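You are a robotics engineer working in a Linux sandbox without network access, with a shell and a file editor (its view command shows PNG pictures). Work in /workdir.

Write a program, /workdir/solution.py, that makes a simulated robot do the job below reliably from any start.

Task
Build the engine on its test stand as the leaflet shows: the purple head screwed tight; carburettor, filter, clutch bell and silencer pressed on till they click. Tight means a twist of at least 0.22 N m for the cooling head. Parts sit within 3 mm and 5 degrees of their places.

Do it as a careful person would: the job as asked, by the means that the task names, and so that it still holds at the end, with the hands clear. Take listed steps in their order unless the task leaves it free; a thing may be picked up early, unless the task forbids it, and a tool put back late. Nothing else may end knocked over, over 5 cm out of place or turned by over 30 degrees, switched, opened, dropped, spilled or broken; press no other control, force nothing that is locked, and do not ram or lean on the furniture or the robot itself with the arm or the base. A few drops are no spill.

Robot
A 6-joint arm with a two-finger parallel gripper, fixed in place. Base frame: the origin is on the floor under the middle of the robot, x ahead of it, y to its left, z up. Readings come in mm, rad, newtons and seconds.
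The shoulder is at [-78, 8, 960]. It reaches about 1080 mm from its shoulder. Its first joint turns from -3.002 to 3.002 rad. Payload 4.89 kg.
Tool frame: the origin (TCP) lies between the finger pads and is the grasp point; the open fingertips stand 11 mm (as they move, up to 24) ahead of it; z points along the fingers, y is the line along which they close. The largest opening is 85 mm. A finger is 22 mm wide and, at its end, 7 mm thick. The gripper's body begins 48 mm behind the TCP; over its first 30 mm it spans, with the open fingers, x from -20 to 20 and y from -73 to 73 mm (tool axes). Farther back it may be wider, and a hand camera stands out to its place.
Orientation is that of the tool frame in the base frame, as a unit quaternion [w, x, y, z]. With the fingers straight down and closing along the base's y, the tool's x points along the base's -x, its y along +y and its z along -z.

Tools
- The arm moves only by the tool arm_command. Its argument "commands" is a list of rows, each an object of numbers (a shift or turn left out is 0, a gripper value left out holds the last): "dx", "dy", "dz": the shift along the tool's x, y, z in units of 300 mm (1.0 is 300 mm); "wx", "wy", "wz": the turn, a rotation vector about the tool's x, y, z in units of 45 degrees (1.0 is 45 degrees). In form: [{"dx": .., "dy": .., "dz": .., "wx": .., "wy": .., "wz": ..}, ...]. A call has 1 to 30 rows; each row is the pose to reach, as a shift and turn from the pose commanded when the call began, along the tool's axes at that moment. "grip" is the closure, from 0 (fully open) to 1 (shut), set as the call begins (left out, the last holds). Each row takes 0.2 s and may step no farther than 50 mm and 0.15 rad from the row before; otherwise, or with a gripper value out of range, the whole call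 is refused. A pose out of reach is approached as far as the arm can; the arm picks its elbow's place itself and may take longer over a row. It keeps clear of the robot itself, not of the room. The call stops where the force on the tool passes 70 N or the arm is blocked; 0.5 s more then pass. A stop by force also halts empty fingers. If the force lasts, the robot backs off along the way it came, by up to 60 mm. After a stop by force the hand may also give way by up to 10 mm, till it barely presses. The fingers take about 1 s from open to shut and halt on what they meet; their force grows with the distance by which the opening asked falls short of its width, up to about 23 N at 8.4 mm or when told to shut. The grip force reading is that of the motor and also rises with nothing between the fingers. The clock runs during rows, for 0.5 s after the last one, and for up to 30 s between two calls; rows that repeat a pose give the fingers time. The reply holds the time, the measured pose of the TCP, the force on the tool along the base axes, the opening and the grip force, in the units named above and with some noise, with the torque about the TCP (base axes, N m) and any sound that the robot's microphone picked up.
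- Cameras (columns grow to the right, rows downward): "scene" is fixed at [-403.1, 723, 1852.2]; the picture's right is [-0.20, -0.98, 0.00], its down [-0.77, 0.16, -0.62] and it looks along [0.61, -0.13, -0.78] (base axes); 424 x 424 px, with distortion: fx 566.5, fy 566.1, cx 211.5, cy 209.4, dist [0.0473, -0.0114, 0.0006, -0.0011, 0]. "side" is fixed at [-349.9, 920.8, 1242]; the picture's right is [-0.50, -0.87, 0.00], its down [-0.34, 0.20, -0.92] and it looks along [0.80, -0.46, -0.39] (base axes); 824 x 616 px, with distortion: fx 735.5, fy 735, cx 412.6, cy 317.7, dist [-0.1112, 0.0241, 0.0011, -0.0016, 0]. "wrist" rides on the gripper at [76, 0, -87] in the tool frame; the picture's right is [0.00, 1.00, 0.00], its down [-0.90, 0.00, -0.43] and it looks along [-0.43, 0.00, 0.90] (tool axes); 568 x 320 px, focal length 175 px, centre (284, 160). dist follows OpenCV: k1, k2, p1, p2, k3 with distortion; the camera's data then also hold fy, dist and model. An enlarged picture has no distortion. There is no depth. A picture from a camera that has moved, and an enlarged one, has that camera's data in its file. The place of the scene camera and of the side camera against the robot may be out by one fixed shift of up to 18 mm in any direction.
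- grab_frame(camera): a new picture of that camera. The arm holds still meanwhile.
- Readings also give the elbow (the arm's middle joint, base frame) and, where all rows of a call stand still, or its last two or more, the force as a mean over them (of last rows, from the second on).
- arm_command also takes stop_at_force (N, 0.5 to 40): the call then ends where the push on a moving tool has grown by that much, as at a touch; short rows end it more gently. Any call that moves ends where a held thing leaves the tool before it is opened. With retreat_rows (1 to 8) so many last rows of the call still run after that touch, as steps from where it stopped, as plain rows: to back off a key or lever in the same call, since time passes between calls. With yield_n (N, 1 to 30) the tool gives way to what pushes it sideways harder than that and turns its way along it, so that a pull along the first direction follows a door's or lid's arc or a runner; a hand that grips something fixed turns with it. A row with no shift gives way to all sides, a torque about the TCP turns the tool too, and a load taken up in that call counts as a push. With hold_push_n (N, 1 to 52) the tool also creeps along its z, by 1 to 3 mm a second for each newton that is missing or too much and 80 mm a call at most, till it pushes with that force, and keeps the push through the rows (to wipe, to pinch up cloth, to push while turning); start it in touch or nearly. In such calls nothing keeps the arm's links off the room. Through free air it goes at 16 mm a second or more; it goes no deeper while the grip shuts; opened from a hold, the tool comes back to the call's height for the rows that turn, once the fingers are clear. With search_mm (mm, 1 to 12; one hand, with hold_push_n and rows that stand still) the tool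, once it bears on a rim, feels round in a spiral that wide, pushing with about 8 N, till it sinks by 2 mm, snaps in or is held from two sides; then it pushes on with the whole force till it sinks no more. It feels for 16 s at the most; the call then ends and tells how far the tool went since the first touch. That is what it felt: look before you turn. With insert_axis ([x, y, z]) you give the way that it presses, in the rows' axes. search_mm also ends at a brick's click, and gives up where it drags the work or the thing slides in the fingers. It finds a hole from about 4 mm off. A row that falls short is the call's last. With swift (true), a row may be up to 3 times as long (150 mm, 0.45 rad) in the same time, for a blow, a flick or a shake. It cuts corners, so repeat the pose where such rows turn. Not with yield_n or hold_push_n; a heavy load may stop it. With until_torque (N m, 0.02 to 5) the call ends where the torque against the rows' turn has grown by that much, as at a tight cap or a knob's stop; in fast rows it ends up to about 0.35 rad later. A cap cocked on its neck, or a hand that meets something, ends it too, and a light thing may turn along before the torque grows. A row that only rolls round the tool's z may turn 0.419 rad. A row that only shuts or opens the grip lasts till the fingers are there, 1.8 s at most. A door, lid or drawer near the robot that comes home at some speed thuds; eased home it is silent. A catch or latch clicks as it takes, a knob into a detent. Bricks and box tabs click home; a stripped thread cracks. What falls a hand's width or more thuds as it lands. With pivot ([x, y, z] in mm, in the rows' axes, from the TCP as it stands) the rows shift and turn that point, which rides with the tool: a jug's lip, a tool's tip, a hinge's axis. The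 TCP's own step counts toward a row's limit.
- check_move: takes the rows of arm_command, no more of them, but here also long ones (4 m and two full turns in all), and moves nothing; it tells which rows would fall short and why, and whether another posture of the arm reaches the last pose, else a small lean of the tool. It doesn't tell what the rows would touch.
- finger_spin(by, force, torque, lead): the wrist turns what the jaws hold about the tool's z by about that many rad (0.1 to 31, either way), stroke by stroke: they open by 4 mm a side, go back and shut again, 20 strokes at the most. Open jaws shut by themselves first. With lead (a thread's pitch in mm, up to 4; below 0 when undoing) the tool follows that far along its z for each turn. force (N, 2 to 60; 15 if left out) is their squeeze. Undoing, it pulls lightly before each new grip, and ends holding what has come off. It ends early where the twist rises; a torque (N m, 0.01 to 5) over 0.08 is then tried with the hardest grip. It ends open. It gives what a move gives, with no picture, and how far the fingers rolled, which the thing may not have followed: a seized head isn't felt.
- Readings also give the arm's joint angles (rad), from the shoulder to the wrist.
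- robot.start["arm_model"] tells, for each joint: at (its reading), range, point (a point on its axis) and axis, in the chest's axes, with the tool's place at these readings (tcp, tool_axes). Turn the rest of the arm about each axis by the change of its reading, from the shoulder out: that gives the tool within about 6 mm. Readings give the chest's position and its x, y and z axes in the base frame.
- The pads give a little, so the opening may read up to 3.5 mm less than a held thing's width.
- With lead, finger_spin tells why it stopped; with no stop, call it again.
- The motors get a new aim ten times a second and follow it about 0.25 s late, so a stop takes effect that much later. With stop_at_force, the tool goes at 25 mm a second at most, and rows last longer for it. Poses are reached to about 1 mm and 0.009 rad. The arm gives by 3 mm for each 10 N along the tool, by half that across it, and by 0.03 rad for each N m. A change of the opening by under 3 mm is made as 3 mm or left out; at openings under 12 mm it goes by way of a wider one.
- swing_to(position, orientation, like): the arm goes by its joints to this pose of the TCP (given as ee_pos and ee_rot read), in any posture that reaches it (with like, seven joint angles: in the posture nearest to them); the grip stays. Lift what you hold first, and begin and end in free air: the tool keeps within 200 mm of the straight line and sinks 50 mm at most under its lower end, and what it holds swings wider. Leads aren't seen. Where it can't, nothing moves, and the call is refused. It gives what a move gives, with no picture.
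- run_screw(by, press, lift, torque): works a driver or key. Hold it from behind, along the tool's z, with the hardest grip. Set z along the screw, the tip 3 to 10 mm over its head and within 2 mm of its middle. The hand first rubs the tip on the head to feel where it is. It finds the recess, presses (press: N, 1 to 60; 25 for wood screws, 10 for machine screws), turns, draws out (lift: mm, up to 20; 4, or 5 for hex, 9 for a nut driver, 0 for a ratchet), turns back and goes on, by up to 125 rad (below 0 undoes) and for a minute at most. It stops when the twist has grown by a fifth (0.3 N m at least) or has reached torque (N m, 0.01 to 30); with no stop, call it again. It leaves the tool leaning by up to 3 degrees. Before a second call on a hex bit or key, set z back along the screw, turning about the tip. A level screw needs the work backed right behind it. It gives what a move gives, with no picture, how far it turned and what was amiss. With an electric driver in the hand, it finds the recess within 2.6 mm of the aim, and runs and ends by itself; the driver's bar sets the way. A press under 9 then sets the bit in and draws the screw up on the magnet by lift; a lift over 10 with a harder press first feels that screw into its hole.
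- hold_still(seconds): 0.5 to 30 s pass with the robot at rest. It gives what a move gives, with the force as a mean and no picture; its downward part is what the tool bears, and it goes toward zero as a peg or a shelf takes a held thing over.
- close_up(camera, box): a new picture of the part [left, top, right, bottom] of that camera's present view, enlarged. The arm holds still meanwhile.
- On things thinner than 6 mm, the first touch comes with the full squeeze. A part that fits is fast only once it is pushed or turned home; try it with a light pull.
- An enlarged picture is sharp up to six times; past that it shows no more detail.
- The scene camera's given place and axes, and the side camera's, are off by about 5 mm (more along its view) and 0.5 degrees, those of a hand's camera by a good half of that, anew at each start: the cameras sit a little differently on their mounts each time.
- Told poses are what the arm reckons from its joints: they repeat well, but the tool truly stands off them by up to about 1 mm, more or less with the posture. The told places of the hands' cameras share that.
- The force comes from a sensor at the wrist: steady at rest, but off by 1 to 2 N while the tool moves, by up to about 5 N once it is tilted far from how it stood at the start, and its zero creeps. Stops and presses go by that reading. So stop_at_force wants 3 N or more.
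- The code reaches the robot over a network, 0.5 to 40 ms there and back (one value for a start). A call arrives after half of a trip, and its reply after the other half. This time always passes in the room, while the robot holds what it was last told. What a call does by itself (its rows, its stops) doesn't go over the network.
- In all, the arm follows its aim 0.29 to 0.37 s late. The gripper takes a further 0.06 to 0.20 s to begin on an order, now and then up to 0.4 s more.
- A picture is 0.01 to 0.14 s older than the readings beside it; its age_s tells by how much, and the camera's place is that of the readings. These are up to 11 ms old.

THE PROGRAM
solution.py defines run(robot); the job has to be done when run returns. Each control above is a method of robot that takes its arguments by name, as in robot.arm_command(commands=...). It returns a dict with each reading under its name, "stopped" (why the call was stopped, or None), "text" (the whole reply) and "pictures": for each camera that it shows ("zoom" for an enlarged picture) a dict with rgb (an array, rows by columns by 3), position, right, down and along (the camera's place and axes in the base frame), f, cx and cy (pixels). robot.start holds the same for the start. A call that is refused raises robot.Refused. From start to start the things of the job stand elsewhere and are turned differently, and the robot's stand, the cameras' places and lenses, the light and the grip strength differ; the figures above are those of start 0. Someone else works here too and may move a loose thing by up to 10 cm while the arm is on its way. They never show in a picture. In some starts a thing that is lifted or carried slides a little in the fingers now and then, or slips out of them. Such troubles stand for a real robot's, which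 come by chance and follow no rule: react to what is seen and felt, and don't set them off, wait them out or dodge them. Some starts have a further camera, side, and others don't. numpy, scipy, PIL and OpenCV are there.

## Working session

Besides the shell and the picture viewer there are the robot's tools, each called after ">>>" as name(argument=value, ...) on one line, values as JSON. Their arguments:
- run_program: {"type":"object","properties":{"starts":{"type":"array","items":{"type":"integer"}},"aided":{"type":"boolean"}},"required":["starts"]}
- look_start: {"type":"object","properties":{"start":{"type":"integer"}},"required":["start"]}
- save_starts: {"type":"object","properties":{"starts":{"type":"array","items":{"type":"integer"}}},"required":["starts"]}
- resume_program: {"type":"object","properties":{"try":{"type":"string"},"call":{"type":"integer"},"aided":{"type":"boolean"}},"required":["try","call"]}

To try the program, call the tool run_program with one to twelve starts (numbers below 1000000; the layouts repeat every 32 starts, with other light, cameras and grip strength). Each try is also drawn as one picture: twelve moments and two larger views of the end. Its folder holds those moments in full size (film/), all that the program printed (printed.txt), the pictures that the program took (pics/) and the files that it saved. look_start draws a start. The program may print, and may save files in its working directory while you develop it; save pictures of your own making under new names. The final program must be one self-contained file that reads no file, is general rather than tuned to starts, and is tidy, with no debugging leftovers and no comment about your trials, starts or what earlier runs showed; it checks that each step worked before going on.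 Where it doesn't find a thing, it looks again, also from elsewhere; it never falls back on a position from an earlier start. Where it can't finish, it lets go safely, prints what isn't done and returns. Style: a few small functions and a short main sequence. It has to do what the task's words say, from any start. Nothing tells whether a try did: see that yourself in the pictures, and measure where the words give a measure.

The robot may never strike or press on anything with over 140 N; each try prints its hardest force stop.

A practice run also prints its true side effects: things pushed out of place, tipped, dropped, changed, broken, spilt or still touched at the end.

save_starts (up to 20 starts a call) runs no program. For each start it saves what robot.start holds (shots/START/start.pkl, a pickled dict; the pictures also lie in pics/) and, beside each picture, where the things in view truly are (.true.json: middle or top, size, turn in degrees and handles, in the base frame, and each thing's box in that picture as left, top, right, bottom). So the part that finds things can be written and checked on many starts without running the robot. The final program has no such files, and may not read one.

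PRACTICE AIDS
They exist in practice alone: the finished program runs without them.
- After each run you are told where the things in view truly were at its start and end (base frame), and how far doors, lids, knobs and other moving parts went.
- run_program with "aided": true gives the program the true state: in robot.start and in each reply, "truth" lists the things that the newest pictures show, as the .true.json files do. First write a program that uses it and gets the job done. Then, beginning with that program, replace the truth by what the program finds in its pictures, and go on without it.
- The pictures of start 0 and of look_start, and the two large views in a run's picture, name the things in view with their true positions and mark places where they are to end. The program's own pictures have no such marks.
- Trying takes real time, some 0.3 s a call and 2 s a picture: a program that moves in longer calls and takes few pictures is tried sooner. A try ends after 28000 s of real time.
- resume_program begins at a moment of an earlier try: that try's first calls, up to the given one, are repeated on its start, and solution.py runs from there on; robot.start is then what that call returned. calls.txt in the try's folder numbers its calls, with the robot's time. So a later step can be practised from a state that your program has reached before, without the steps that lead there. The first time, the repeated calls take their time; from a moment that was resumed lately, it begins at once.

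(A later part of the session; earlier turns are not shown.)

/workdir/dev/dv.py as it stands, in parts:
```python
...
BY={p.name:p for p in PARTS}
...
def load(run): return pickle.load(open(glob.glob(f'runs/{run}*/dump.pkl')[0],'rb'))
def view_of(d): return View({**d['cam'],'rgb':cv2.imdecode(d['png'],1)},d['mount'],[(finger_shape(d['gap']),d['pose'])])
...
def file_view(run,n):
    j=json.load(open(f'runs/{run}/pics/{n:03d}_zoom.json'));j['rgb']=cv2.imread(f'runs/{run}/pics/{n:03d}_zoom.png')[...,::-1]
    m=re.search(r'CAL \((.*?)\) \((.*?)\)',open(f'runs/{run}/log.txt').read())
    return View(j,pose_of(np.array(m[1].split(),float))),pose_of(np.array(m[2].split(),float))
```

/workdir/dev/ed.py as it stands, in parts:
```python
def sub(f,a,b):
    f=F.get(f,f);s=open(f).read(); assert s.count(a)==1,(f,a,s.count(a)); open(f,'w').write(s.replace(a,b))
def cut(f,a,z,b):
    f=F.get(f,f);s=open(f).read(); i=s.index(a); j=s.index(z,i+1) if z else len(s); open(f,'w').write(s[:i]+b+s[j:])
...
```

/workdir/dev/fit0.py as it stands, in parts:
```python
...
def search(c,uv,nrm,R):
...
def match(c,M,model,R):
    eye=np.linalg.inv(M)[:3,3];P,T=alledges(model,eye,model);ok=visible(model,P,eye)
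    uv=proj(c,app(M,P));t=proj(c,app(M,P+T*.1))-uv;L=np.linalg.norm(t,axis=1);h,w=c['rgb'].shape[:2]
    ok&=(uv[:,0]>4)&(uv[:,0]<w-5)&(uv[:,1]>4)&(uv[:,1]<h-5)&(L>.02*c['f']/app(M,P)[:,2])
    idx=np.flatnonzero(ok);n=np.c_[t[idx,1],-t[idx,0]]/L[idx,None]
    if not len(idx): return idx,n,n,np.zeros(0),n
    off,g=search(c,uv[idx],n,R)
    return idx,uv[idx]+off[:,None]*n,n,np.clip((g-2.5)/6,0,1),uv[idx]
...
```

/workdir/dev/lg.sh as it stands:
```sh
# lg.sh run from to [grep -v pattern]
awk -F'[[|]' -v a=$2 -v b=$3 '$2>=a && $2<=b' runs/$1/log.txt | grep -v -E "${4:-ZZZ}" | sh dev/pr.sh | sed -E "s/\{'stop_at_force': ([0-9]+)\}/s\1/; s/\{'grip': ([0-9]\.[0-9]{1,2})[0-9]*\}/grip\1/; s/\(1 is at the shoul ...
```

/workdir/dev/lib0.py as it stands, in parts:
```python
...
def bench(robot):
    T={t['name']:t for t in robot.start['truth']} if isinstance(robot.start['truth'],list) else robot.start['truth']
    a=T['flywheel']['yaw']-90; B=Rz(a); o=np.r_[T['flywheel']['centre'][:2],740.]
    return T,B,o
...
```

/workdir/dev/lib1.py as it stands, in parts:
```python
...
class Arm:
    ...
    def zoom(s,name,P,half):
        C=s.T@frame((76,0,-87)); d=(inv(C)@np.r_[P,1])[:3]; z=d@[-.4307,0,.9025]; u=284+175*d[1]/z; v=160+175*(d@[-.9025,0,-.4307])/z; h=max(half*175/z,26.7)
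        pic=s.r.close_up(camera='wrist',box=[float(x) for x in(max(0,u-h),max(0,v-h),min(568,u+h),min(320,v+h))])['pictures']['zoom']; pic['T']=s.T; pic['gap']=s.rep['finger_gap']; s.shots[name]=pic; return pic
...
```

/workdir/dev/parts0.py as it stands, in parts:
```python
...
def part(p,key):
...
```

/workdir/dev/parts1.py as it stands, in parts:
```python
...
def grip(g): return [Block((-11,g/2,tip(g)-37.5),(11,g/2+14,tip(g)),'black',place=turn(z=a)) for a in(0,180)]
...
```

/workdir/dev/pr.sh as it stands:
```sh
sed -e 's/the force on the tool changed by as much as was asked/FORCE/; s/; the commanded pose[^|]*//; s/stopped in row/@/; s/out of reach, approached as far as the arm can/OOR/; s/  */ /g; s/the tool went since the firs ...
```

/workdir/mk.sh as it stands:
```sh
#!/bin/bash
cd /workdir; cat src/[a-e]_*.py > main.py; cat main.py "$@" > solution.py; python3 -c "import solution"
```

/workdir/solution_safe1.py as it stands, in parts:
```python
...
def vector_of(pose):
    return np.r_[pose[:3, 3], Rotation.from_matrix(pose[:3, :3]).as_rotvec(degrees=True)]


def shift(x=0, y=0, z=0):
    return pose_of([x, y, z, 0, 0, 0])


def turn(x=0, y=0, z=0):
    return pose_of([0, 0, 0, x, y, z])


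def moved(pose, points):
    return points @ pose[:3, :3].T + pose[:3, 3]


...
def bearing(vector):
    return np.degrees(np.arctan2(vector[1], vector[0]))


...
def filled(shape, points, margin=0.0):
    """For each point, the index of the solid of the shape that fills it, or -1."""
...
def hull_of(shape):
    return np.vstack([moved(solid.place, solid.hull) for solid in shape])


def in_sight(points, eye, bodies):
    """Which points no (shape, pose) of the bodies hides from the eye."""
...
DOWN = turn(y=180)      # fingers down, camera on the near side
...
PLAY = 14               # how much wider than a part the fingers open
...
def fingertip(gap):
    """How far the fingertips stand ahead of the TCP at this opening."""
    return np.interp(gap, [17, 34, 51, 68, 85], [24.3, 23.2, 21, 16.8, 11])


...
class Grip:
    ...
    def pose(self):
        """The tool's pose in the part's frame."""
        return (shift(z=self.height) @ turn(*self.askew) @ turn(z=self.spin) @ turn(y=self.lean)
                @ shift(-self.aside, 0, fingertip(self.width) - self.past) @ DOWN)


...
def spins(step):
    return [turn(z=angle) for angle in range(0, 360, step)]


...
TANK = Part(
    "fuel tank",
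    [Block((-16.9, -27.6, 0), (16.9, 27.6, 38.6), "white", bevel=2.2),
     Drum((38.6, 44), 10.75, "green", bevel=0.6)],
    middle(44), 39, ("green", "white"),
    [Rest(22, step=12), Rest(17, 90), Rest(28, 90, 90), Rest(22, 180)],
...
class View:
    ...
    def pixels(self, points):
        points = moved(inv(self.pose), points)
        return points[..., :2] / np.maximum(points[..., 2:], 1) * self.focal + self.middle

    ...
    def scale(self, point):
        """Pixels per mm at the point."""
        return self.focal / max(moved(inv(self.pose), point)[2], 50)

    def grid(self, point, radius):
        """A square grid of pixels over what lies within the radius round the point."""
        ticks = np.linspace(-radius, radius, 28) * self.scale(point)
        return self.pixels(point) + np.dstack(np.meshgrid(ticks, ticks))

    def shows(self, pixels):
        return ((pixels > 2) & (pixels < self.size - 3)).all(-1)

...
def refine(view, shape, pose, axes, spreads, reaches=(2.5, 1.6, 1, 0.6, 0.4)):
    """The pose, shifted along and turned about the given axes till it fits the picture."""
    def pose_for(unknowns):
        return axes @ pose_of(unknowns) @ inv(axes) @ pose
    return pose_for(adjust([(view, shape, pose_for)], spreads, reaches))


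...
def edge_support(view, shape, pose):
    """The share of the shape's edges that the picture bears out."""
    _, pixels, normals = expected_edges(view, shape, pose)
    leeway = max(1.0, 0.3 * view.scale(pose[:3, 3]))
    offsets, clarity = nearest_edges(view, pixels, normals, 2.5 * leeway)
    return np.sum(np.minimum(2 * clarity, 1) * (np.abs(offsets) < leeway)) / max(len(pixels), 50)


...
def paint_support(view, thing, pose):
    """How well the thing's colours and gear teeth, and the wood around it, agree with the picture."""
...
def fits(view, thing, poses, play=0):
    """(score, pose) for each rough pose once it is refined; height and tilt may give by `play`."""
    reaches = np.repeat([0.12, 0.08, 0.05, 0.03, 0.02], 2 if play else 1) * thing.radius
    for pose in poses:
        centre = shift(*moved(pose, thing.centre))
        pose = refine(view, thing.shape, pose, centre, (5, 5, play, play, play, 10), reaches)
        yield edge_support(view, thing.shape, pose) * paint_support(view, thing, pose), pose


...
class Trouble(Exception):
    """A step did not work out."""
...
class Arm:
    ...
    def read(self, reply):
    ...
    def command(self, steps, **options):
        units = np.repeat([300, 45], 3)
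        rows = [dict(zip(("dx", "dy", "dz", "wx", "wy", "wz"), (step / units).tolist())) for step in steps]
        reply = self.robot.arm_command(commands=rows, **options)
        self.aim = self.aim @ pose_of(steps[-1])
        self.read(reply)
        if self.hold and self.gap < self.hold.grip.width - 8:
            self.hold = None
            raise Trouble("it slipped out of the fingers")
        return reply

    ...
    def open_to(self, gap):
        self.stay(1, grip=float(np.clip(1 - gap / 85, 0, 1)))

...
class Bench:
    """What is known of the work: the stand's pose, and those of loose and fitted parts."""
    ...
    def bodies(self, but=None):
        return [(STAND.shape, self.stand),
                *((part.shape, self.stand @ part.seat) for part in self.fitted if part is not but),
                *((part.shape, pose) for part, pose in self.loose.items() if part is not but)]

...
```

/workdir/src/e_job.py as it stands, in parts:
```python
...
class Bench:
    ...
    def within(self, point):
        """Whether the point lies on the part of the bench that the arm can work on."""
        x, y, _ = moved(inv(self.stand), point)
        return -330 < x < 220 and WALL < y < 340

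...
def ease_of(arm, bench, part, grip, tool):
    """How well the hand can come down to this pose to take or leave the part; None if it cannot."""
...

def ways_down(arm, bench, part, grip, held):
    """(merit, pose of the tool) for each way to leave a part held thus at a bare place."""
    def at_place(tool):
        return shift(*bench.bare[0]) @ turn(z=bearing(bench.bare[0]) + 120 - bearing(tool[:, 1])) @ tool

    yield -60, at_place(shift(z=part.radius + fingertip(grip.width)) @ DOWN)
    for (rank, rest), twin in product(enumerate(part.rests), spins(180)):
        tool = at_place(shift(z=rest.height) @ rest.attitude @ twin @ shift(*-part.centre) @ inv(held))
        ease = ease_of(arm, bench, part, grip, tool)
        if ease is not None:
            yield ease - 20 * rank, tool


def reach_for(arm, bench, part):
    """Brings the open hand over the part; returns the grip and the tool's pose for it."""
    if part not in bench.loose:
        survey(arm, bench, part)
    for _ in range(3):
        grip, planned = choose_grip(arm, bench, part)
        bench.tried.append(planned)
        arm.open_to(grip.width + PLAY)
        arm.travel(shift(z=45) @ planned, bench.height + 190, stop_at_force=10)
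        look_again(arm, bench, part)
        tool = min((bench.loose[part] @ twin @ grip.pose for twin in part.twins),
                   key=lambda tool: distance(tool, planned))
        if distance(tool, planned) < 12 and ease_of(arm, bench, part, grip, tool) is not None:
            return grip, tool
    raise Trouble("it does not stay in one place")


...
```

View /workdir/v/t.png

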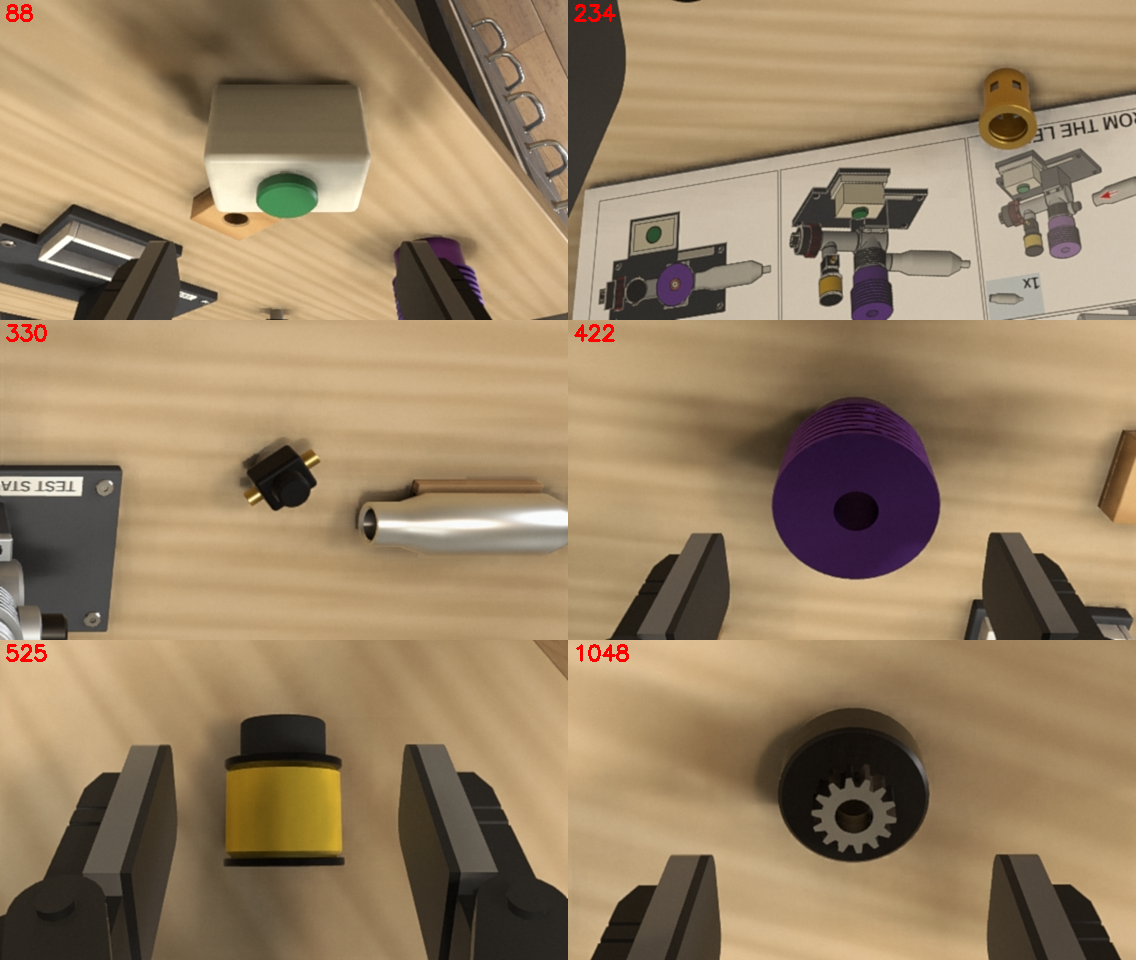

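```bash
cd /workdir && export OMP_NUM_THREADS=1 && head -5 runs/015_start16/calls.txt | cut -c1-200; python3 - <<'E'
import cv2,numpy as np,glob,os,re
fs={int(os.path.basename(f).split('_')[0]):f for f in glob.glob('runs/015_start16/pics/*zoom.png')}
ks=sorted(fs)
calls=[int(re.match(r'\D*(\d+)',l).group(1)) for l in open('runs/015_start16/calls.txt') if 'close_up' in l]
print(len(ks),len(calls))
m=dict(zip(calls,ks));ims=[]
for n in (90,233,329,419,530,1048):
    k=m[min(m,key=lambda k:abs(k-n+0.1))]
    im=cv2.imread(fs[k]);im=cv2.resize(im,(568,320));cv2.putText(im,str(n),(5,20),0,.7,(0,0,255),2);ims.append(im)
cv2.imwrite('v/t2.png',np.vstack([np.hstack(ims[i:i+2]) for i in (0,2,4)]))
E
```

```text
1 3.2 s arm_command
2 3.2 s close_up
3 3.4 s close_up
4 3.5 s close_up
5 31.7 s arm_command
282 282
```

View /workdir/v/t2.png

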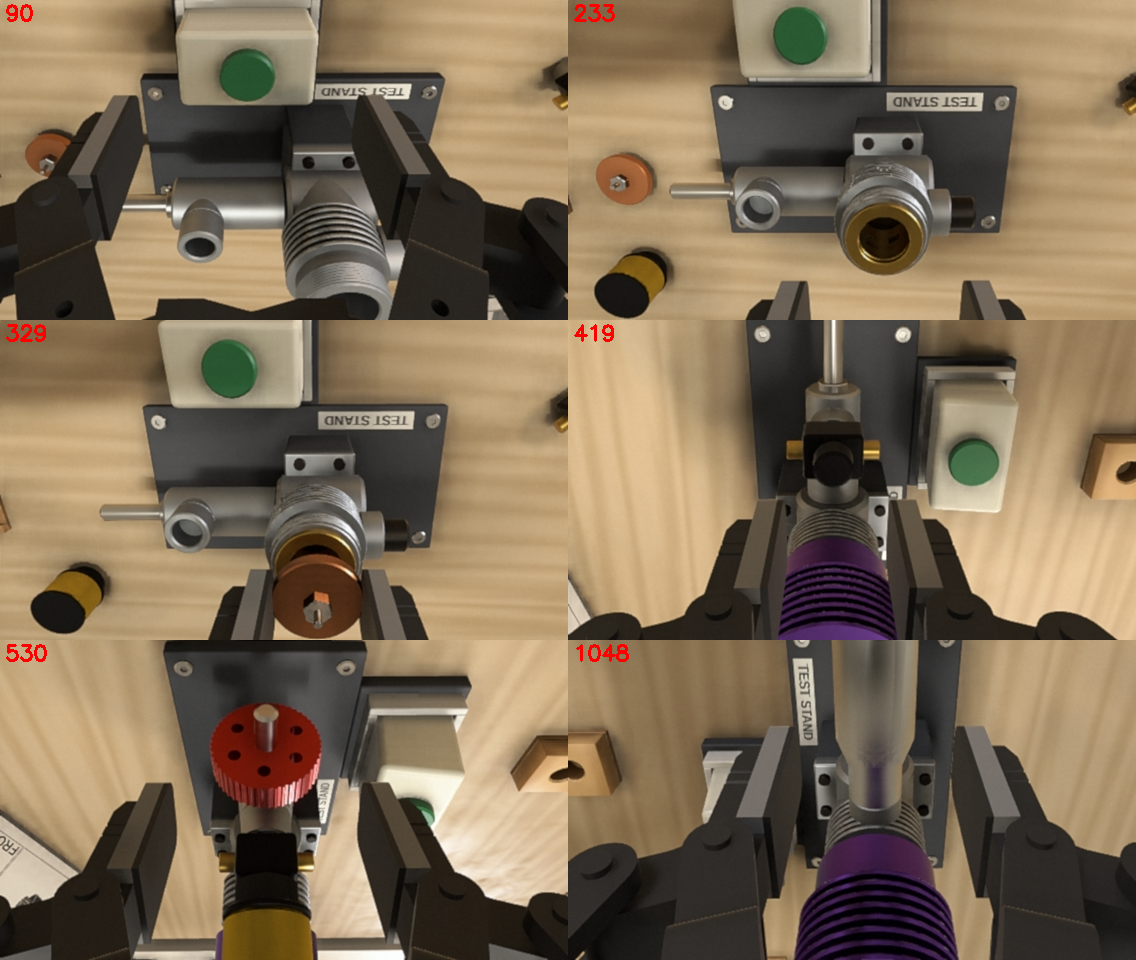

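```bash
cd /workdir && ls runs/015_start16/pics | sed 's/^[0-9]*_//' | sort | uniq -c; ls runs/015_start16; cat dev/dv.py | head -40
```

```text
      1 scene.json
      1 scene.png
      1 side.json
      1 side.png
      1 wrist.json
      1 wrist.png
    282 zoom.json
    282 zoom.png
calls.txt
dump.pkl
film
film.png
log.txt
pics
printed.txt
solution.py
import sys;sys.path.insert(0,'.')
from main import *
import pickle,glob
np.set_printoptions(suppress=True,linewidth=200)
BY={p.name:p for p in PARTS}
def overlay(view,sh,pose,scale=1,crop=None,flip=True):
    _,px,n=expected_edges(view,sh,pose);off,cl=nearest_edges(view,px,n,3)
    im=cv2.resize(np.clip(view.rgb,0,255).astype(np.uint8),None,fx=scale,fy=scale,interpolation=cv2.INTER_CUBIC if scale>1 else cv2.INTER_AREA)
    for p,o,c in zip(px,off,cl): cv2.circle(im,tuple(np.round(((p+.5)*scale-.5)*8).astype(int)),5,(0,255,0) if c>.2 and abs(o)<1.2 else (255,0,0),-1,cv2.LINE_AA,3)
    if crop:
        m=((px.min(0)+px.max(0))/2*scale) if len(px) else view.size/2*scale;im=cv2.getRectSubPix(im,crop,(float(int(m[0]))+.5,float(int(m[1]))+.5))
    return np.ascontiguousarray(im[::-1,::-1]) if flip else im
def label(im,t):
    im=np.ascontiguousarray(im);cv2.putText(im,t,(3,13),0,.42,(0,0,0),3,cv2.LINE_AA);cv2.putText(im,t,(3,13),0,.42,(255,255,0),1,cv2.LINE_AA);return im
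def sheet(ims,n,name='v/m.png'):
    ims=list(ims);ims+=[ims[0]*0]*(-len(ims)%n)
    cv2.imwrite(name,np.vstack([np.hstack(ims[i:i+n]) for i in range(0,len(ims),n)])[...,::-1])
def load(run): return pickle.load(open(glob.glob(f'runs/{run}*/dump.pkl')[0],'rb'))
def view_of(d): return View({**d['cam'],'rgb':cv2.imdecode(d['png'],1)},d['mount'],[(finger_shape(d['gap']),d['pose'])])
if __name__=='__main__':
    ims=[]
    for run in sys.argv[2:]:
      for d in load(run):
        if d['kind']=='hold' and (sys.argv[1]=='all' or sys.argv[1] in d['part']):
            ims.append(label(overlay(view_of(d),BY[d['part']].shape,d['pose']@d['res'],1,(360,320)),f"{run} {d['n']}"))
    sheet(ims,min(len(ims),4))
import json,re
def file_view(run,n):
    j=json.load(open(f'runs/{run}/pics/{n:03d}_zoom.json'));j['rgb']=cv2.imread(f'runs/{run}/pics/{n:03d}_zoom.png')[...,::-1]
    m=re.search(r'CAL \((.*?)\) \((.*?)\)',open(f'runs/{run}/log.txt').read())
    return View(j,pose_of(np.array(m[1].split(),float))),pose_of(np.array(m[2].split(),float))
```

```bash
cd /workdir && export OMP_NUM_THREADS=1 && cat > dev/t2.py <<'E'
from dv import *
import os
run='015_start16'
ks=sorted(int(os.path.basename(f).split('_')[0]) for f in glob.glob(f'runs/{run}/pics/*zoom.png'))
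calls=[int(l.split()[0]) for l in open(f'runs/{run}/calls.txt') if 'close_up' in l]
last=-99
for c,k in zip(calls,ks):
    if c<85 or c-last<12: continue
    v,S=file_view(run,k);seat=S@TANK.seat;px=v.pixels(moved(seat,hull_of(TANK.shape)))
    if v.shows(px).mean()<.7 or v.scale(seat[:3,3])<1.2: continue
    p=refine(v,TANK.shape,seat,seat@shift(z=22),(3,3,3,5,5,3),(5,4,2.5,1.6,1,.6,.4))
    e=edge_support(v,TANK.shape,p)
    if e>.45: print(c,vector_of(inv(seat@shift(z=22))@p@shift(z=22)).round(1),round(e,2),round(edge_support(v,TANK.shape,seat),2));last=c
E
python3 dev/t2.py | head -50
```

```text
90 [-0.1  0.1  0.9  1.8 -3.8  0.6] 0.7 0.32
119 [-1.9  0.6  2.9  1.7  2.3  0.6] 0.8 0.77
228 [ 0.9  0.2  2.6 -0.2 -2.9 -1.6] 0.79 0.85
263 [ 0.2  0.9  1.6  2.3 11.3  0.8] 0.7 0.23
294 [ 0.2  1.1  2.   2.3 11.1  0.7] 0.66 0.26
336 [ 1.8  0.2  3.8  1.   7.5 -0. ] 0.91 0.33
388 [1.8 0.4 3.7 1.  7.7 0.2] 0.91 0.28
409 [ 0.7  2.5 -0.9  0.   6.8 -0.2] 0.74 0.21
500 [ 1.5  1.3  0.8  2.1  7.2 -0.7] 0.79 0.21
553 [-0.9  0.9  0.7  2.3  3.5  0.6] 0.51 0.31
584 [ 0.2  1.1  1.9  2.3 11.4  0.6] 0.67 0.24
711 [ 0.3  0.8  1.9  2.2 11.1  0.7] 0.68 0.32
950 [3.1 0.9 1.1 2.3 5.4 0.6] 0.78 0.24
1003 [2.5 0.9 2.2 2.3 5.4 0.7] 0.83 0.22
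```

```bash
cd /workdir && grep -E "SAY|DROP|MOVED|PICK|detect2" runs/015_start20/log.txt | grep -E "carb" | cut -c1-150 | head -30; N=30 sh dev/lg.sh 015_start20 195 240 "detect1|grip0.0|^\S+    \. "; grep CAL runs/015_start20/log.txt
```

```text
[348|1239] PICK carburettor gap 13.5 post (108 -93) fit spin 0 lean 0 roll -0
[350|1245] DROP carburettor (-2 31 181)
[353|1249] SAY The carburettor: it slipped out of the fingers.
[362|1255]   detect2 carburettor 0.22 (9.1 -205.3 12.2) ax (0.07 -0.31 -0.95) yaw -158.8 true (-363.4 403.2 2.9)
[365|1255]   detect2 carburettor 0.37 (25.2 -61.0 17.7) ax (0.00 -0.00 -1.00) yaw -119.7 true (-272.9 289.7 -2.6)
[366|1255]   detect2 carburettor 0.23 (4.3 -26.1 19.5) ax (0.62 0.66 0.43) yaw 51.5 true (-233.4 279.7 -4.4)
[368|1255]   detect2 carburettor 0.30 (9.6 -70.7 21.9) ax (-0.06 0.86 -0.51) yaw -21.0 true (-268.7 307.5 -6.8)
[371|1255]   detect2 carburettor 0.44 (30.0 28.8 24.6) ax (0.82 -0.52 -0.22) yaw 70.4 true (-212.8 222.7 -9.5)
[372|1255]   detect2 carburettor 0.35 (6.2 -73.5 30.4) ax (-0.63 -0.63 -0.45) yaw -20.1 true (-268.3 311.9 -15.3)
[375|1255]   detect2 carburettor 0.51 (12.5 -57.9 19.8) ax (-0.06 0.64 -0.76) yaw -30.2 true (-261.7 296.4 -4.7)
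[375|1255] SAY The carburettor: the hand cannot get at it.
[384|1618]   detect2 carburettor 0.21 (9.2 -205.9 11.6) ax (0.06 -0.35 -0.93) yaw -158.9 true (-363.9 403.5 3.5)
[387|1618]   detect2 carburettor 0.32 (26.1 -61.4 17.7) ax (0.00 -0.00 -1.00) yaw 75.8 true (-273.8 289.4 -2.6)
[388|1618]   detect2 carburettor 0.28 (4.5 -25.3 19.3) ax (0.65 0.63 0.42) yaw 56.4 true (-233.0 279.1 -4.2)
[391|1618]   detect2 carburettor 0.27 (9.7 -70.5 22.5) ax (-0.06 0.88 -0.47) yaw -21.8 true (-268.6 307.4 -7.4)
[393|1618]   detect2 carburettor 0.44 (29.6 28.7 25.4) ax (0.82 -0.53 -0.23) yaw 70.5 true (-212.6 223.1 -10.3)
[394|1618]   detect2 carburettor 0.36 (6.5 -73.7 29.8) ax (-0.63 -0.64 -0.44) yaw -20.3 true (-268.6 311.8 -14.7)
[397|1618]   detect2 carburettor 0.51 (12.4 -57.8 19.8) ax (-0.06 0.64 -0.77) yaw -30.2 true (-261.6 296.4 -4.7)
[397|1618] SAY The carburettor: the hand cannot get at it.
[406|1990]   detect2 carburettor 0.21 (9.2 -205.5 11.9) ax (0.07 -0.32 -0.94) yaw -159.0 true (-363.7 403.2 3.2)
[409|1990]   detect2 carburettor 0.32 (26.9 -59.0 17.7) ax (0.00 0.00 -1.00) yaw -62.4 true (-272.7 287.0 -2.6)
[410|1990]   detect2 carburettor 0.25 (3.8 -25.5 20.6) ax (-0.65 -0.62 -0.44) yaw 47.9 true (-232.7 279.6 -5.5)
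[412|1990]   detect2 carburettor 0.31 (10.2 -70.5 21.5) ax (-0.08 0.89 -0.46) yaw -20.7 true (-269.0 307.0 -6.4)
[415|1990]   detect2 carburettor 0.43 (29.7 28.8 25.1) ax (0.82 -0.52 -0.24) yaw 71.0 true (-212.6 223.0 -10.0)
[416|1990]   detect2 carburettor 0.38 (6.3 -73.6 30.2) ax (-0.63 -0.64 -0.45) yaw -20.3 true (-268.4 311.9 -15.1)
[419|1990]   detect2 carburettor 0.50 (12.4 -57.8 19.8) ax (-0.06 0.64 -0.77) yaw -30.2 true (-261.6 296.4 -4.7)
[419|1990] SAY The carburettor: the hand cannot get at it.
[428|2368]   detect2 carburettor 0.21 (8.6 -205.4 12.5) ax (0.04 -0.36 -0.93) yaw -159.8 true (-363.2 403.6 2.6)
[431|2368]   detect2 carburettor 0.34 (26.8 -59.7 17.7) ax (0.00 0.00 -1.00) yaw 91.2 true (-273.1 287.7 -2.6)
[432|2368]   detect2 carburettor 0.28 (4.0 -25.9 20.2) ax (0.63 0.65 0.42) yaw 56.7 true (-233.0 279.8 -5.1)
[199|752] detect2 glow plug insert 0.60 (41.6 81.9 14.5) ax (-0.10 0.11 0.99) yaw 89.7 true (0.5 1.0 -1.4)
[202|772] HOLD0 glow plug insert (0.2 -0.2 0.3 -0.0 0.4 0.0) 0.71 gap 28.9 true (-0.6 -1.1 1.3)
[202|772] PICK glow plug insert gap 28.9 post (65 74) fit spin 0 lean 0 roll 0
[207|780] HOLD glow plug insert (-0.4 0.0 0.3 -0.1 -0.3 0.0) 0.77 gap 28.9 true (-2.1 -0.2 1.6)
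[208|780] sight (-0.0 -0.0 -0.0) 0.80
[210|788] ! arm 6 s5 (419.8 688.5 871.8) F (-1.6 0.4 0.2) g 28.9 41.5 @ 4: FORCE
[210|788] adv (-0.0 0.0 7.3 0.0 0.1 0.1)
[211|789] ! arm 4 {'hold_push_n': 7} (420.0 688.2 867.8) F (-1.1 0.0 2.8) g 28.9 41.9 
[212|794] ! arm 4 {'hold_push_n': 7, 'search_mm': 3} (418.7 686.9 868.2) F (0.4 2.0 1.0) g 28.9 42.2 went: [-1.0, -1.3, 0.1]|@ 4: it sank and bears again, or is held from two sides
[212|794] IN glow plug insert False (-1.6 -0.3 3.7 0.1 -0.7 0.7)
[214|796] HOLD glow plug insert (-0.5 0.0 0.1 -0.1 -0.5 -0.0) 0.73 gap 28.9 true (-1.8 -0.2 1.8)
[215|796] sight (0.1 -0.1 -0.1) 0.83
[218|803] ! arm 6 s5 (419.6 688.2 871.4) F (-0.8 -0.8 -0.4) g 28.9 42.1 @ 4: FORCE
[218|803] adv (-0.4 0.1 6.9 0.1 -0.1 0.2)
[219|804] ! arm 4 {'hold_push_n': 7} (419.7 688.4 867.9) F (-3.6 -4.2 4.8) g 28.9 41.4 
[220|821] ! arm 4 {'hold_push_n': 7, 'search_mm': 3} (419.5 688.2 867.9) F (-8.2 -6.7 8.4) g 28.9 41.7 went: [-0.2, -0.2, 0.0]
[223|824] IN glow plug insert False (-0.2 0.0 4.4 0.2 -1.3 4.3)
[225|826] HOLD glow plug insert (-0.3 0.1 0.5 -0.1 0.0 0.0) 0.78 gap 28.9 true (-2.0 -0.1 1.7)
[226|826] sight (-0.2 -0.0 -0.1) 0.82
[230|835] ! arm 6 s5 (419.0 688.1 868.0) F (-0.9 0.2 1.0) g 28.9 41.7 @ 6: FORCE
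[230|835] adv (-0.6 0.2 3.6 -0.1 -0.3 -0.0)
[231|836] ! arm 4 {'hold_push_n': 7} (418.9 688.1 867.9) F (-2.4 -0.8 7.9) g 28.9 41.4 
[232|841] ! arm 4 {'hold_push_n': 7, 'search_mm': 3} (418.2 687.4 868.0) F (0.2 0.4 0.7) g 28.9 42.1 went: [-0.7, -1.0, 0.0]|@ 4: it sank and bears again, or is held from two sides
[232|841] IN glow plug insert False (-1.2 0.2 3.6 -0.4 -1.1 0.6)
[233|842] SAY The glow plug insert: it does not go home.
[238|854] ! arm 22 s4 (208.0 589.6 770.1) F (-0.7 0.3 0.6) g 28.9 41.6 @ 14: FORCE
[17|46] CAL (-0.46 -0.28 -5.26 -0.21 0.03 0.12) (420.0 688.7 738.9 -0.0 0.0 45.0) rough off (-2.2 -2.3 1.1 0.0 -0.0 0.0) (0.85 0.90 0.92 0.86 0.84 0.83)
```

```bash
cd /workdir && python3 - <<'E'
import glob,re
for f in sorted(glob.glob('runs/0*/log.txt')):
    L=open(f).read().split('\n')
    for i,l in enumerate(L):
        if 'slipped' in l and not any('DROP' in x for x in L[max(0,i-6):i]):
            prev=[x for x in L[max(0,i-6):i] if ' arm ' in x][-2:]
            name=re.search(r'The (.*?):',l);name=name[1] if name else '?'
            nxt=[x for x in L[i:i+40] if 'MOVED '+name in x]
            pos=[re.search(r'\((\S+ \S+ \S+)\) F',x) for x in prev]
            print(f.split('/')[1],name[-8:],[p[1] for p in pos if p],prev[-1].split('|')[-1][-45:] if prev else '', nxt[-1].split('(')[-1] if nxt else '')
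E
```

```text
012_start3 ? ['264.0 698.3 787.8', '263.8 698.5 924.9'] l; the commanded pose is now the measured one 
012_start3 ? ['620.2 490.1 849.8', '620.0 490.3 803.3'] l; the commanded pose is now the measured one 
012_start4 ? ['996.5 67.4 849.0', '994.8 65.8 850.0'] l; the commanded pose is now the measured one 
012_start5 ? ['510.9 464.8 788.9', '510.6 464.4 925.7'] l; the commanded pose is now the measured one 
013_start10 ing head ['562.8 689.6 903.1', '562.7 689.1 923.5'] l; the commanded pose is now the measured one 
013_start10 ing head ['560.6 687.4 893.7', '559.7 686.4 925.7'] l; the commanded pose is now the measured one 
013_start10 ing head ['562.1 687.3 896.8', '561.7 686.7 922.8'] l; the commanded pose is now the measured one 
013_start11 g insert ['594.9 651.0 871.1', '594.7 651.9 873.7'] s; the commanded pose is now the measured one 538 567 752)
013_start11 ing head ['378.4 604.2 924.7', '566.4 646.7 924.7'] l; the commanded pose is now the measured one 
013_start11 ing head ['357.3 625.6 926.0', '356.8 626.6 812.6'] l; the commanded pose is now the measured one 
013_start11 ing head ['633.4 391.6 789.6', '632.3 391.0 925.3'] l; the commanded pose is now the measured one 
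013_start4 r filter ['746.9 -70.0 894.9', '750.4 -67.0 895.0'] l; the commanded pose is now the measured one 
014_start8 er liner ['531.2 801.0 848.8', '524.0 792.6 848.7'] l; the commanded pose is now the measured one 
014_start8 er liner ['498.9 820.3 849.3', '446.7 746.9 849.3'] l; the commanded pose is now the measured one 
015_start16 ing head ['262.0 703.9 788.0', '262.2 704.3 923.9'] l; the commanded pose is now the measured one 279 704 766)
015_start16 tch bell ['300.6 766.4 768.6', '300.3 765.7 780.8'] l; the commanded pose is now the measured one 295 766 751)
015_start16 tch bell ['279.4 660.6 849.3', '257.8 682.2 849.4'] l; the commanded pose is now the measured one 
015_start20 uel tank ['191.7 607.7 849.0', '262.9 610.7 848.8'] l; the commanded pose is now the measured one 
015_start20 flywheel ['497.1 498.2 848.4', '504.0 567.4 848.0'] l; the commanded pose is now the measured one 
015_start20 flywheel ['529.5 592.8 778.2', '529.5 592.8 878.4'] l; the commanded pose is now the measured one 
015_start26 r filter ['351.4 590.9 791.2', '351.2 590.4 924.6'] l; the commanded pose is now the measured one -393 521 15)
015_start26 flywheel ['669.7 536.1 776.1', '669.6 535.6 850.0'] l; the commanded pose is now the measured one 
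015_start26 flywheel ['349.9 583.8 784.1', '349.9 584.0 865.2'] l; the commanded pose is now the measured one 
015_start26 silencer ['387.9 835.9 849.6', '491.9 759.1 849.9'] l; the commanded pose is now the measured one 
```

```bash
cd /workdir && export OMP_NUM_THREADS=1 && cat > dev/t3.py <<'E'
from dv import *
def visible(view,thing,pose):
    eye, centre = view.pose[:3, 3], moved(pose, thing.centre)
    pixels = view.grid(centre, 1.1 * thing.radius)
    depths = norm(centre - eye) + np.linspace(-1, 1.4, 60)[:, None] * thing.radius
    rays = eye + view.rays(pixels).reshape(-1, 1, 3) * depths
    index = filled(thing.shape, moved(inv(pose), rays))
    on=(index>=0).any(1);hit = np.arange(len(rays)), (index >= 0).argmax(1)
    return np.mean(in_sight(rays[hit][on],eye,view.obstacles)&view.shows(pixels).ravel()[on]), np.mean(in_sight(moved(pose,hull_of(thing.shape)),eye,view.obstacles))
rows=[]
for run in sorted(glob.glob('runs/015_*')):
    seen=set()
    for d in load(run[5:]):
        if d['kind']!='detect' or d['res'][0]<.25 or not d.get('true'): continue
        P=BY[d['part']];v=view_of(d);b=Bench();b.stand=d['stand'];b.fitted=[BY[n] for n in d['fitted']];b.loose={BY[n]:p for n,p in d['loose'].items()}
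        v.obstacles+=b.bodies(P);c=moved(d['res'][1],P.centre);err=norm(c-d['true']['centre'])
        key=(P.name,tuple((c/8).round()),d['near'])
        if key in seen: continue
        seen.add(key)
        rows.append((err<8,run[-2:],d['n'],P.name[-6:],bool(d['near']),round(d['res'][0],2),*np.round(visible(v,P,d['res'][1]),2),moved(inv(b.stand),c).round()))
print('false')
for r in rows:
    if not r[0] and r[5]>.3: print(*r[1:])
print('true, hidden')
for r in rows:
    if r[0] and (r[6]<.85 or r[5]<.45): print(*r[1:])
print(sum(r[0] for r in rows))
E
python3 dev/t3.py | head -90
```

```text
false
13 59 lencer False 0.33 1.0 1.0 [173. 104.  17.]
13 64 l tank False 0.35 1.0 1.0 [183.  -6.  18.]
13 64 lencer False 0.32 1.0 1.0 [178.  48.  17.]
13 65 l tank False 0.38 1.0 1.0 [-288.   59.   21.]
13 287 h bell False 0.36 1.0 1.0 [-249. -116.   20.]
13 379 filter False 0.61 0.22 0.46 [ 10. -34.  26.]
13 392 filter False 0.38 0.26 0.19 [ 11. -24.  15.]
13 393 filter False 0.34 0.31 0.54 [  4. -34.  35.]
13 401 filter False 0.37 0.05 0.16 [ 21. -56.  20.]
13 428 filter False 0.48 0.24 0.18 [  8. -29.  20.]
13 451 filter False 0.42 0.11 0.17 [ 23. -58.  15.]
13 457 filter True 0.53 0.07 0.13 [ 16. -62.  17.]
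13 471 filter False 0.31 0.3 0.52 [  5. -38.  32.]
13 475 filter False 0.35 0.06 0.29 [ 21. -58.  26.]
13 511 filter False 0.33 0.03 0.13 [27. 85. 22.]
16 113 lencer False 0.44 1.0 1.0 [-19. 223.  17.]
16 163 lencer False 0.41 1.0 1.0 [-20. 218.  17.]
20 56 l tank False 0.32 1.0 0.92 [-62.  26.  19.]
20 61 l tank False 0.34 1.0 1.0 [167. -97.  17.]
20 62 l tank False 0.5 0.96 0.92 [-74. -34.  33.]
20 365 rettor False 0.37 0.05 0.13 [ 25. -61.  18.]
20 371 rettor False 0.44 0.08 0.22 [30. 29. 25.]
20 372 rettor False 0.35 0.56 0.6 [  6. -73.  30.]
20 375 rettor False 0.51 0.09 0.17 [ 12. -58.  20.]
20 393 rettor False 0.44 0.09 0.21 [30. 29. 25.]
20 565 h bell False 0.55 1.0 1.0 [  21. -197.   13.]
26 26 lencer False 0.31 0.29 0.44 [ 20. -64.  17.]
26 30 h bell False 0.31 1.0 1.0 [-73. 131.  20.]
26 341 h bell False 0.35 1.0 1.0 [-128.  110.   20.]
26 456 filter False 0.33 0.32 0.49 [  5. -33.  33.]
26 457 filter False 0.34 0.33 0.5 [  6. -34.  30.]
26 490 filter False 0.39 0.25 0.28 [  6. -28.  21.]
26 523 ywheel False 0.36 0.98 0.95 [ -79. -184.   23.]
26 561 filter False 0.34 0.28 0.37 [ 21. -37.  22.]
26 565 filter False 0.51 0.04 0.12 [ 34. -62.  20.]
26 570 filter True 0.54 0.05 0.13 [ 23. -57.  18.]
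26 589 filter False 0.32 0.04 0.17 [ 25. -58.  19.]
26 590 filter False 0.37 0.27 0.4 [  7. -56.  30.]
26 616 filter False 0.39 0.26 0.22 [  8. -30.  18.]
26 619 filter False 0.31 0.3 0.38 [  7. -38.  15.]
26 623 filter False 0.39 0.09 0.28 [ 30. -18.  23.]
26 639 filter False 0.38 0.07 0.35 [ 19. -58.  28.]
true, hidden
13 26  liner False 0.49 0.68 0.67 [ 76. 146.  15.]
13 58  liner False 0.52 0.67 0.67 [ 76. 146.  15.]
16 477 filter True 0.43 1.0 1.0 [-189.  109.   15.]
20 29 lencer False 0.38 1.0 1.0 [-23. 231.  17.]
20 57 lencer False 0.39 1.0 1.0 [-23. 232.  17.]
20 112 lencer False 0.43 1.0 1.0 [-21. 228.  17.]
20 458 lencer False 0.43 1.0 1.0 [-23. 231.  17.]
26 22 g head False 0.54 0.78 0.89 [ 60. 150.  24.]
26 76 g head False 0.52 0.78 0.89 [ 60. 150.  24.]
26 160 insert False 0.44 1.0 1.0 [-87.  18.   9.]
26 173 insert True 0.44 1.0 1.0 [-86.  17.   9.]
26 193 insert True 0.38 1.0 1.0 [-215.   76.    9.]
220
```

```bash
cd /workdir && export OMP_NUM_THREADS=1 && cat dev/ed.py && cp -r src src_bak2 && python3 - <<'E'
exec(open('dev/ed.py').read())
sub('c','''        yield edge_support(view, thing.shape, pose) * paint_support(view, thing, pose), pose
''','''        shown = in_sight(moved(pose, hull_of(thing.shape)), view.pose[:3, 3], view.obstacles).mean()
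        yield edge_support(view, thing.shape, pose) * paint_support(view, thing, pose) * min(shown / 0.75, 1), pose
''')
sub('d','''            self.hold = None
            raise Trouble("it slipped''','''            self.hold = None
            self.open_to(self.gap + PLAY)
            raise Trouble("it slipped''')
sub('e','WALL < y < 340','WALL < y < 360')
cut('e','def ways_down','def reach_for','''def ways_down(arm, bench, part, grip, held):
    """(merit, pose of the tool) for each way to leave a part held thus at a bare place."""
    def at_place(tool, heading):
        return shift(*bench.bare[0]) @ turn(z=bearing(bench.bare[0]) + heading - bearing(tool[:, 1])) @ tool

    yield -60, at_place(shift(z=part.radius + fingertip(grip.width)) @ DOWN, 120)
    for (rank, rest), twin, heading in product(enumerate(part.rests), spins(180), (120, 30, 210)):
        tool = at_place(shift(z=rest.height) @ rest.attitude @ twin @ shift(*-part.centre) @ inv(held), heading)
        ease = ease_of(arm, bench, part, grip, tool)
        if ease is not None:
            yield ease - 20 * rank, tool


''')
E
./mk.sh dev/hooks.py && sed -n '/^def ways_down/,/^def pick/p' src/e_job.py | head -20 && timeout 550 python3 dev/feas.py 1 2 free bell
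```

```text
def sub(f,a,b):
    f=F.get(f,f);s=open(f).read(); assert s.count(a)==1,(f,a,s.count(a)); open(f,'w').write(s.replace(a,b))
def cut(f,a,z,b):
    f=F.get(f,f);s=open(f).read(); i=s.index(a); j=s.index(z,i+1) if z else len(s); open(f,'w').write(s[:i]+b+s[j:])
F=dict(a='src/a_geom.py',b='src/b_things.py',c='src/c_vision.py',d='src/d_arm.py',e='src/e_job.py',h='dev/hooks.py')
def ways_down(arm, bench, part, grip, held):
    """(merit, pose of the tool) for each way to leave a part held thus at a bare place."""
    def at_place(tool, heading):
        return shift(*bench.bare[0]) @ turn(z=bearing(bench.bare[0]) + heading - bearing(tool[:, 1])) @ tool

    yield -60, at_place(shift(z=part.radius + fingertip(grip.width)) @ DOWN, 120)
    for (rank, rest), twin, heading in product(enumerate(part.rests), spins(180), (120, 30, 210)):
        tool = at_place(shift(z=rest.height) @ rest.attitude @ twin @ shift(*-part.centre) @ inv(held), heading)
        ease = ease_of(arm, bench, part, grip, tool)
        if ease is not None:
            yield ease - 20 * rank, tool


def reach_for(arm, bench, part):
    """Brings the open hand over the part; returns the grip and the tool's pose for it."""
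    if part not in bench.loose:
        survey(arm, bench, part)
    for _ in range(3):
        grip, planned = choose_grip(arm, bench, part)
        bench.tried.append(planned)
tch bell 90 F0 F0 0s
tch bell 90 F0 F0 0s
tch bell 0 oF0 oF0 18s
tch bell 180 oF0 oF0 26s
```

>>> run_program(starts=[43,45], aided=true)

```text
start 43: the program ran to its end; ended at 1226 s after 324 calls; force stops 0; side effects: none; picture: runs/017_start43/film.png
truly, at the start (base frame, mm): cylinder liner middle [480.0, 645.0, 755.0], turned 61.0 degrees; glow plug insert middle [285.0, 631.0, 751.0], turned -43.0 degrees; flywheel middle [680.0, 459.0, 763.0], turned 135.0 degrees; fuel tank middle [843.0, 480.0, 762.0], turned 158.0 degrees; cooling head middle [608.0, 755.0, 764.0], turned -63.0 degrees; carburettor middle [568.0, 352.0, 758.0], turned -116.0 degrees; air filter middle [768.0, 606.0, 758.0], turned 17.0 degrees; silencer middle [419.0, 804.0, 757.0], turned -45.0 degrees; clutch bell middle [750.0, 523.0, 760.0], turned 135.0 degrees
truly, at the end (base frame, mm): cylinder liner middle [598.0, 654.0, 827.0], turned 61.0 degrees; glow plug insert middle [597.0, 654.0, 848.0], turned -59.0 degrees; flywheel middle [652.0, 600.0, 790.0], turned -135.0 degrees; fuel tank middle [574.0, 582.0, 770.0], turned -45.0 degrees; cooling head middle [598.0, 654.0, 857.0], turned -66.0 degrees; carburettor middle [636.0, 616.0, 822.0], turned -45.0 degrees; air filter middle [636.0, 616.0, 848.0], turned 149.0 degrees; silencer middle [541.0, 710.0, 816.0], turned -135.0 degrees; clutch bell middle [664.0, 587.0, 790.0], turned -136.0 degrees; engine leaflet middle [714.0, 878.0, 873.0], turned -43.0 degrees; wide model wheel middle [332.0, 983.0, 776.0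], turned -45.0 degrees; wide model wheel middle [407.0, 1057.0, 776.0], turned -20.0 degrees
[48] The fuel tank: it is no longer where it was seen.

start 45: the program ran to its end; ended at 716 s after 288 calls; force stops 0; side effects: none; picture: runs/017_start45/film.png
truly, at the start (base frame, mm): cylinder liner middle [442.0, 846.0, 755.0], turned 163.0 degrees; glow plug insert middle [526.0, 836.0, 751.0], turned 133.0 degrees; flywheel middle [573.0, 494.0, 763.0], turned 135.0 degrees; fuel tank middle [510.0, 521.0, 762.0], turned -144.0 degrees; cooling head middle [394.0, 687.0, 764.0], turned -18.0 degrees; carburettor middle [644.0, 385.0, 758.0], turned -140.0 degrees; air filter middle [296.0, 675.0, 758.0], turned 141.0 degrees; silencer middle [313.0, 839.0, 757.0], turned -45.0 degrees; clutch bell middle [644.0, 558.0, 760.0], turned 135.0 degrees; rod eye middle [-29.0, 926.0, 765.0], turned -45.0 degrees; spring retainer middle [24.0, 965.0, 754.0], turned -45.0 degrees
truly, at the end (base frame, mm): cylinder liner middle [491.0, 690.0, 827.0], turned -177.0 degrees; glow plug insert middle [491.0, 689.0, 848.0], turned 163.0 degrees; flywheel middle [546.0, 635.0, 790.0], turned -135.0 degrees; fuel tank middle [468.0, 618.0, 770.0], turned -45.0 degrees; cooling head middle [491.0, 690.0, 857.0], turned -72.0 degrees; carburettor middle [529.0, 651.0, 822.0], turned -45.0 degrees; air filter middle [529.0, 651.0, 848.0], turned -144.0 degrees; silencer middle [435.0, 746.0, 816.0], turned 50.0 degrees; clutch bell middle [558.0, 623.0, 790.0], turned -136.0 degrees; engine leaflet middle [634.0, 923.0, 873.0], turned -44.0 degrees; wide model wheel middle [226.0, 1018.0, 776.0], turned -45.0 degrees; wide model wheel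 middle [300.0, 1093.0, 776.0], turned -20.0 degrees
```

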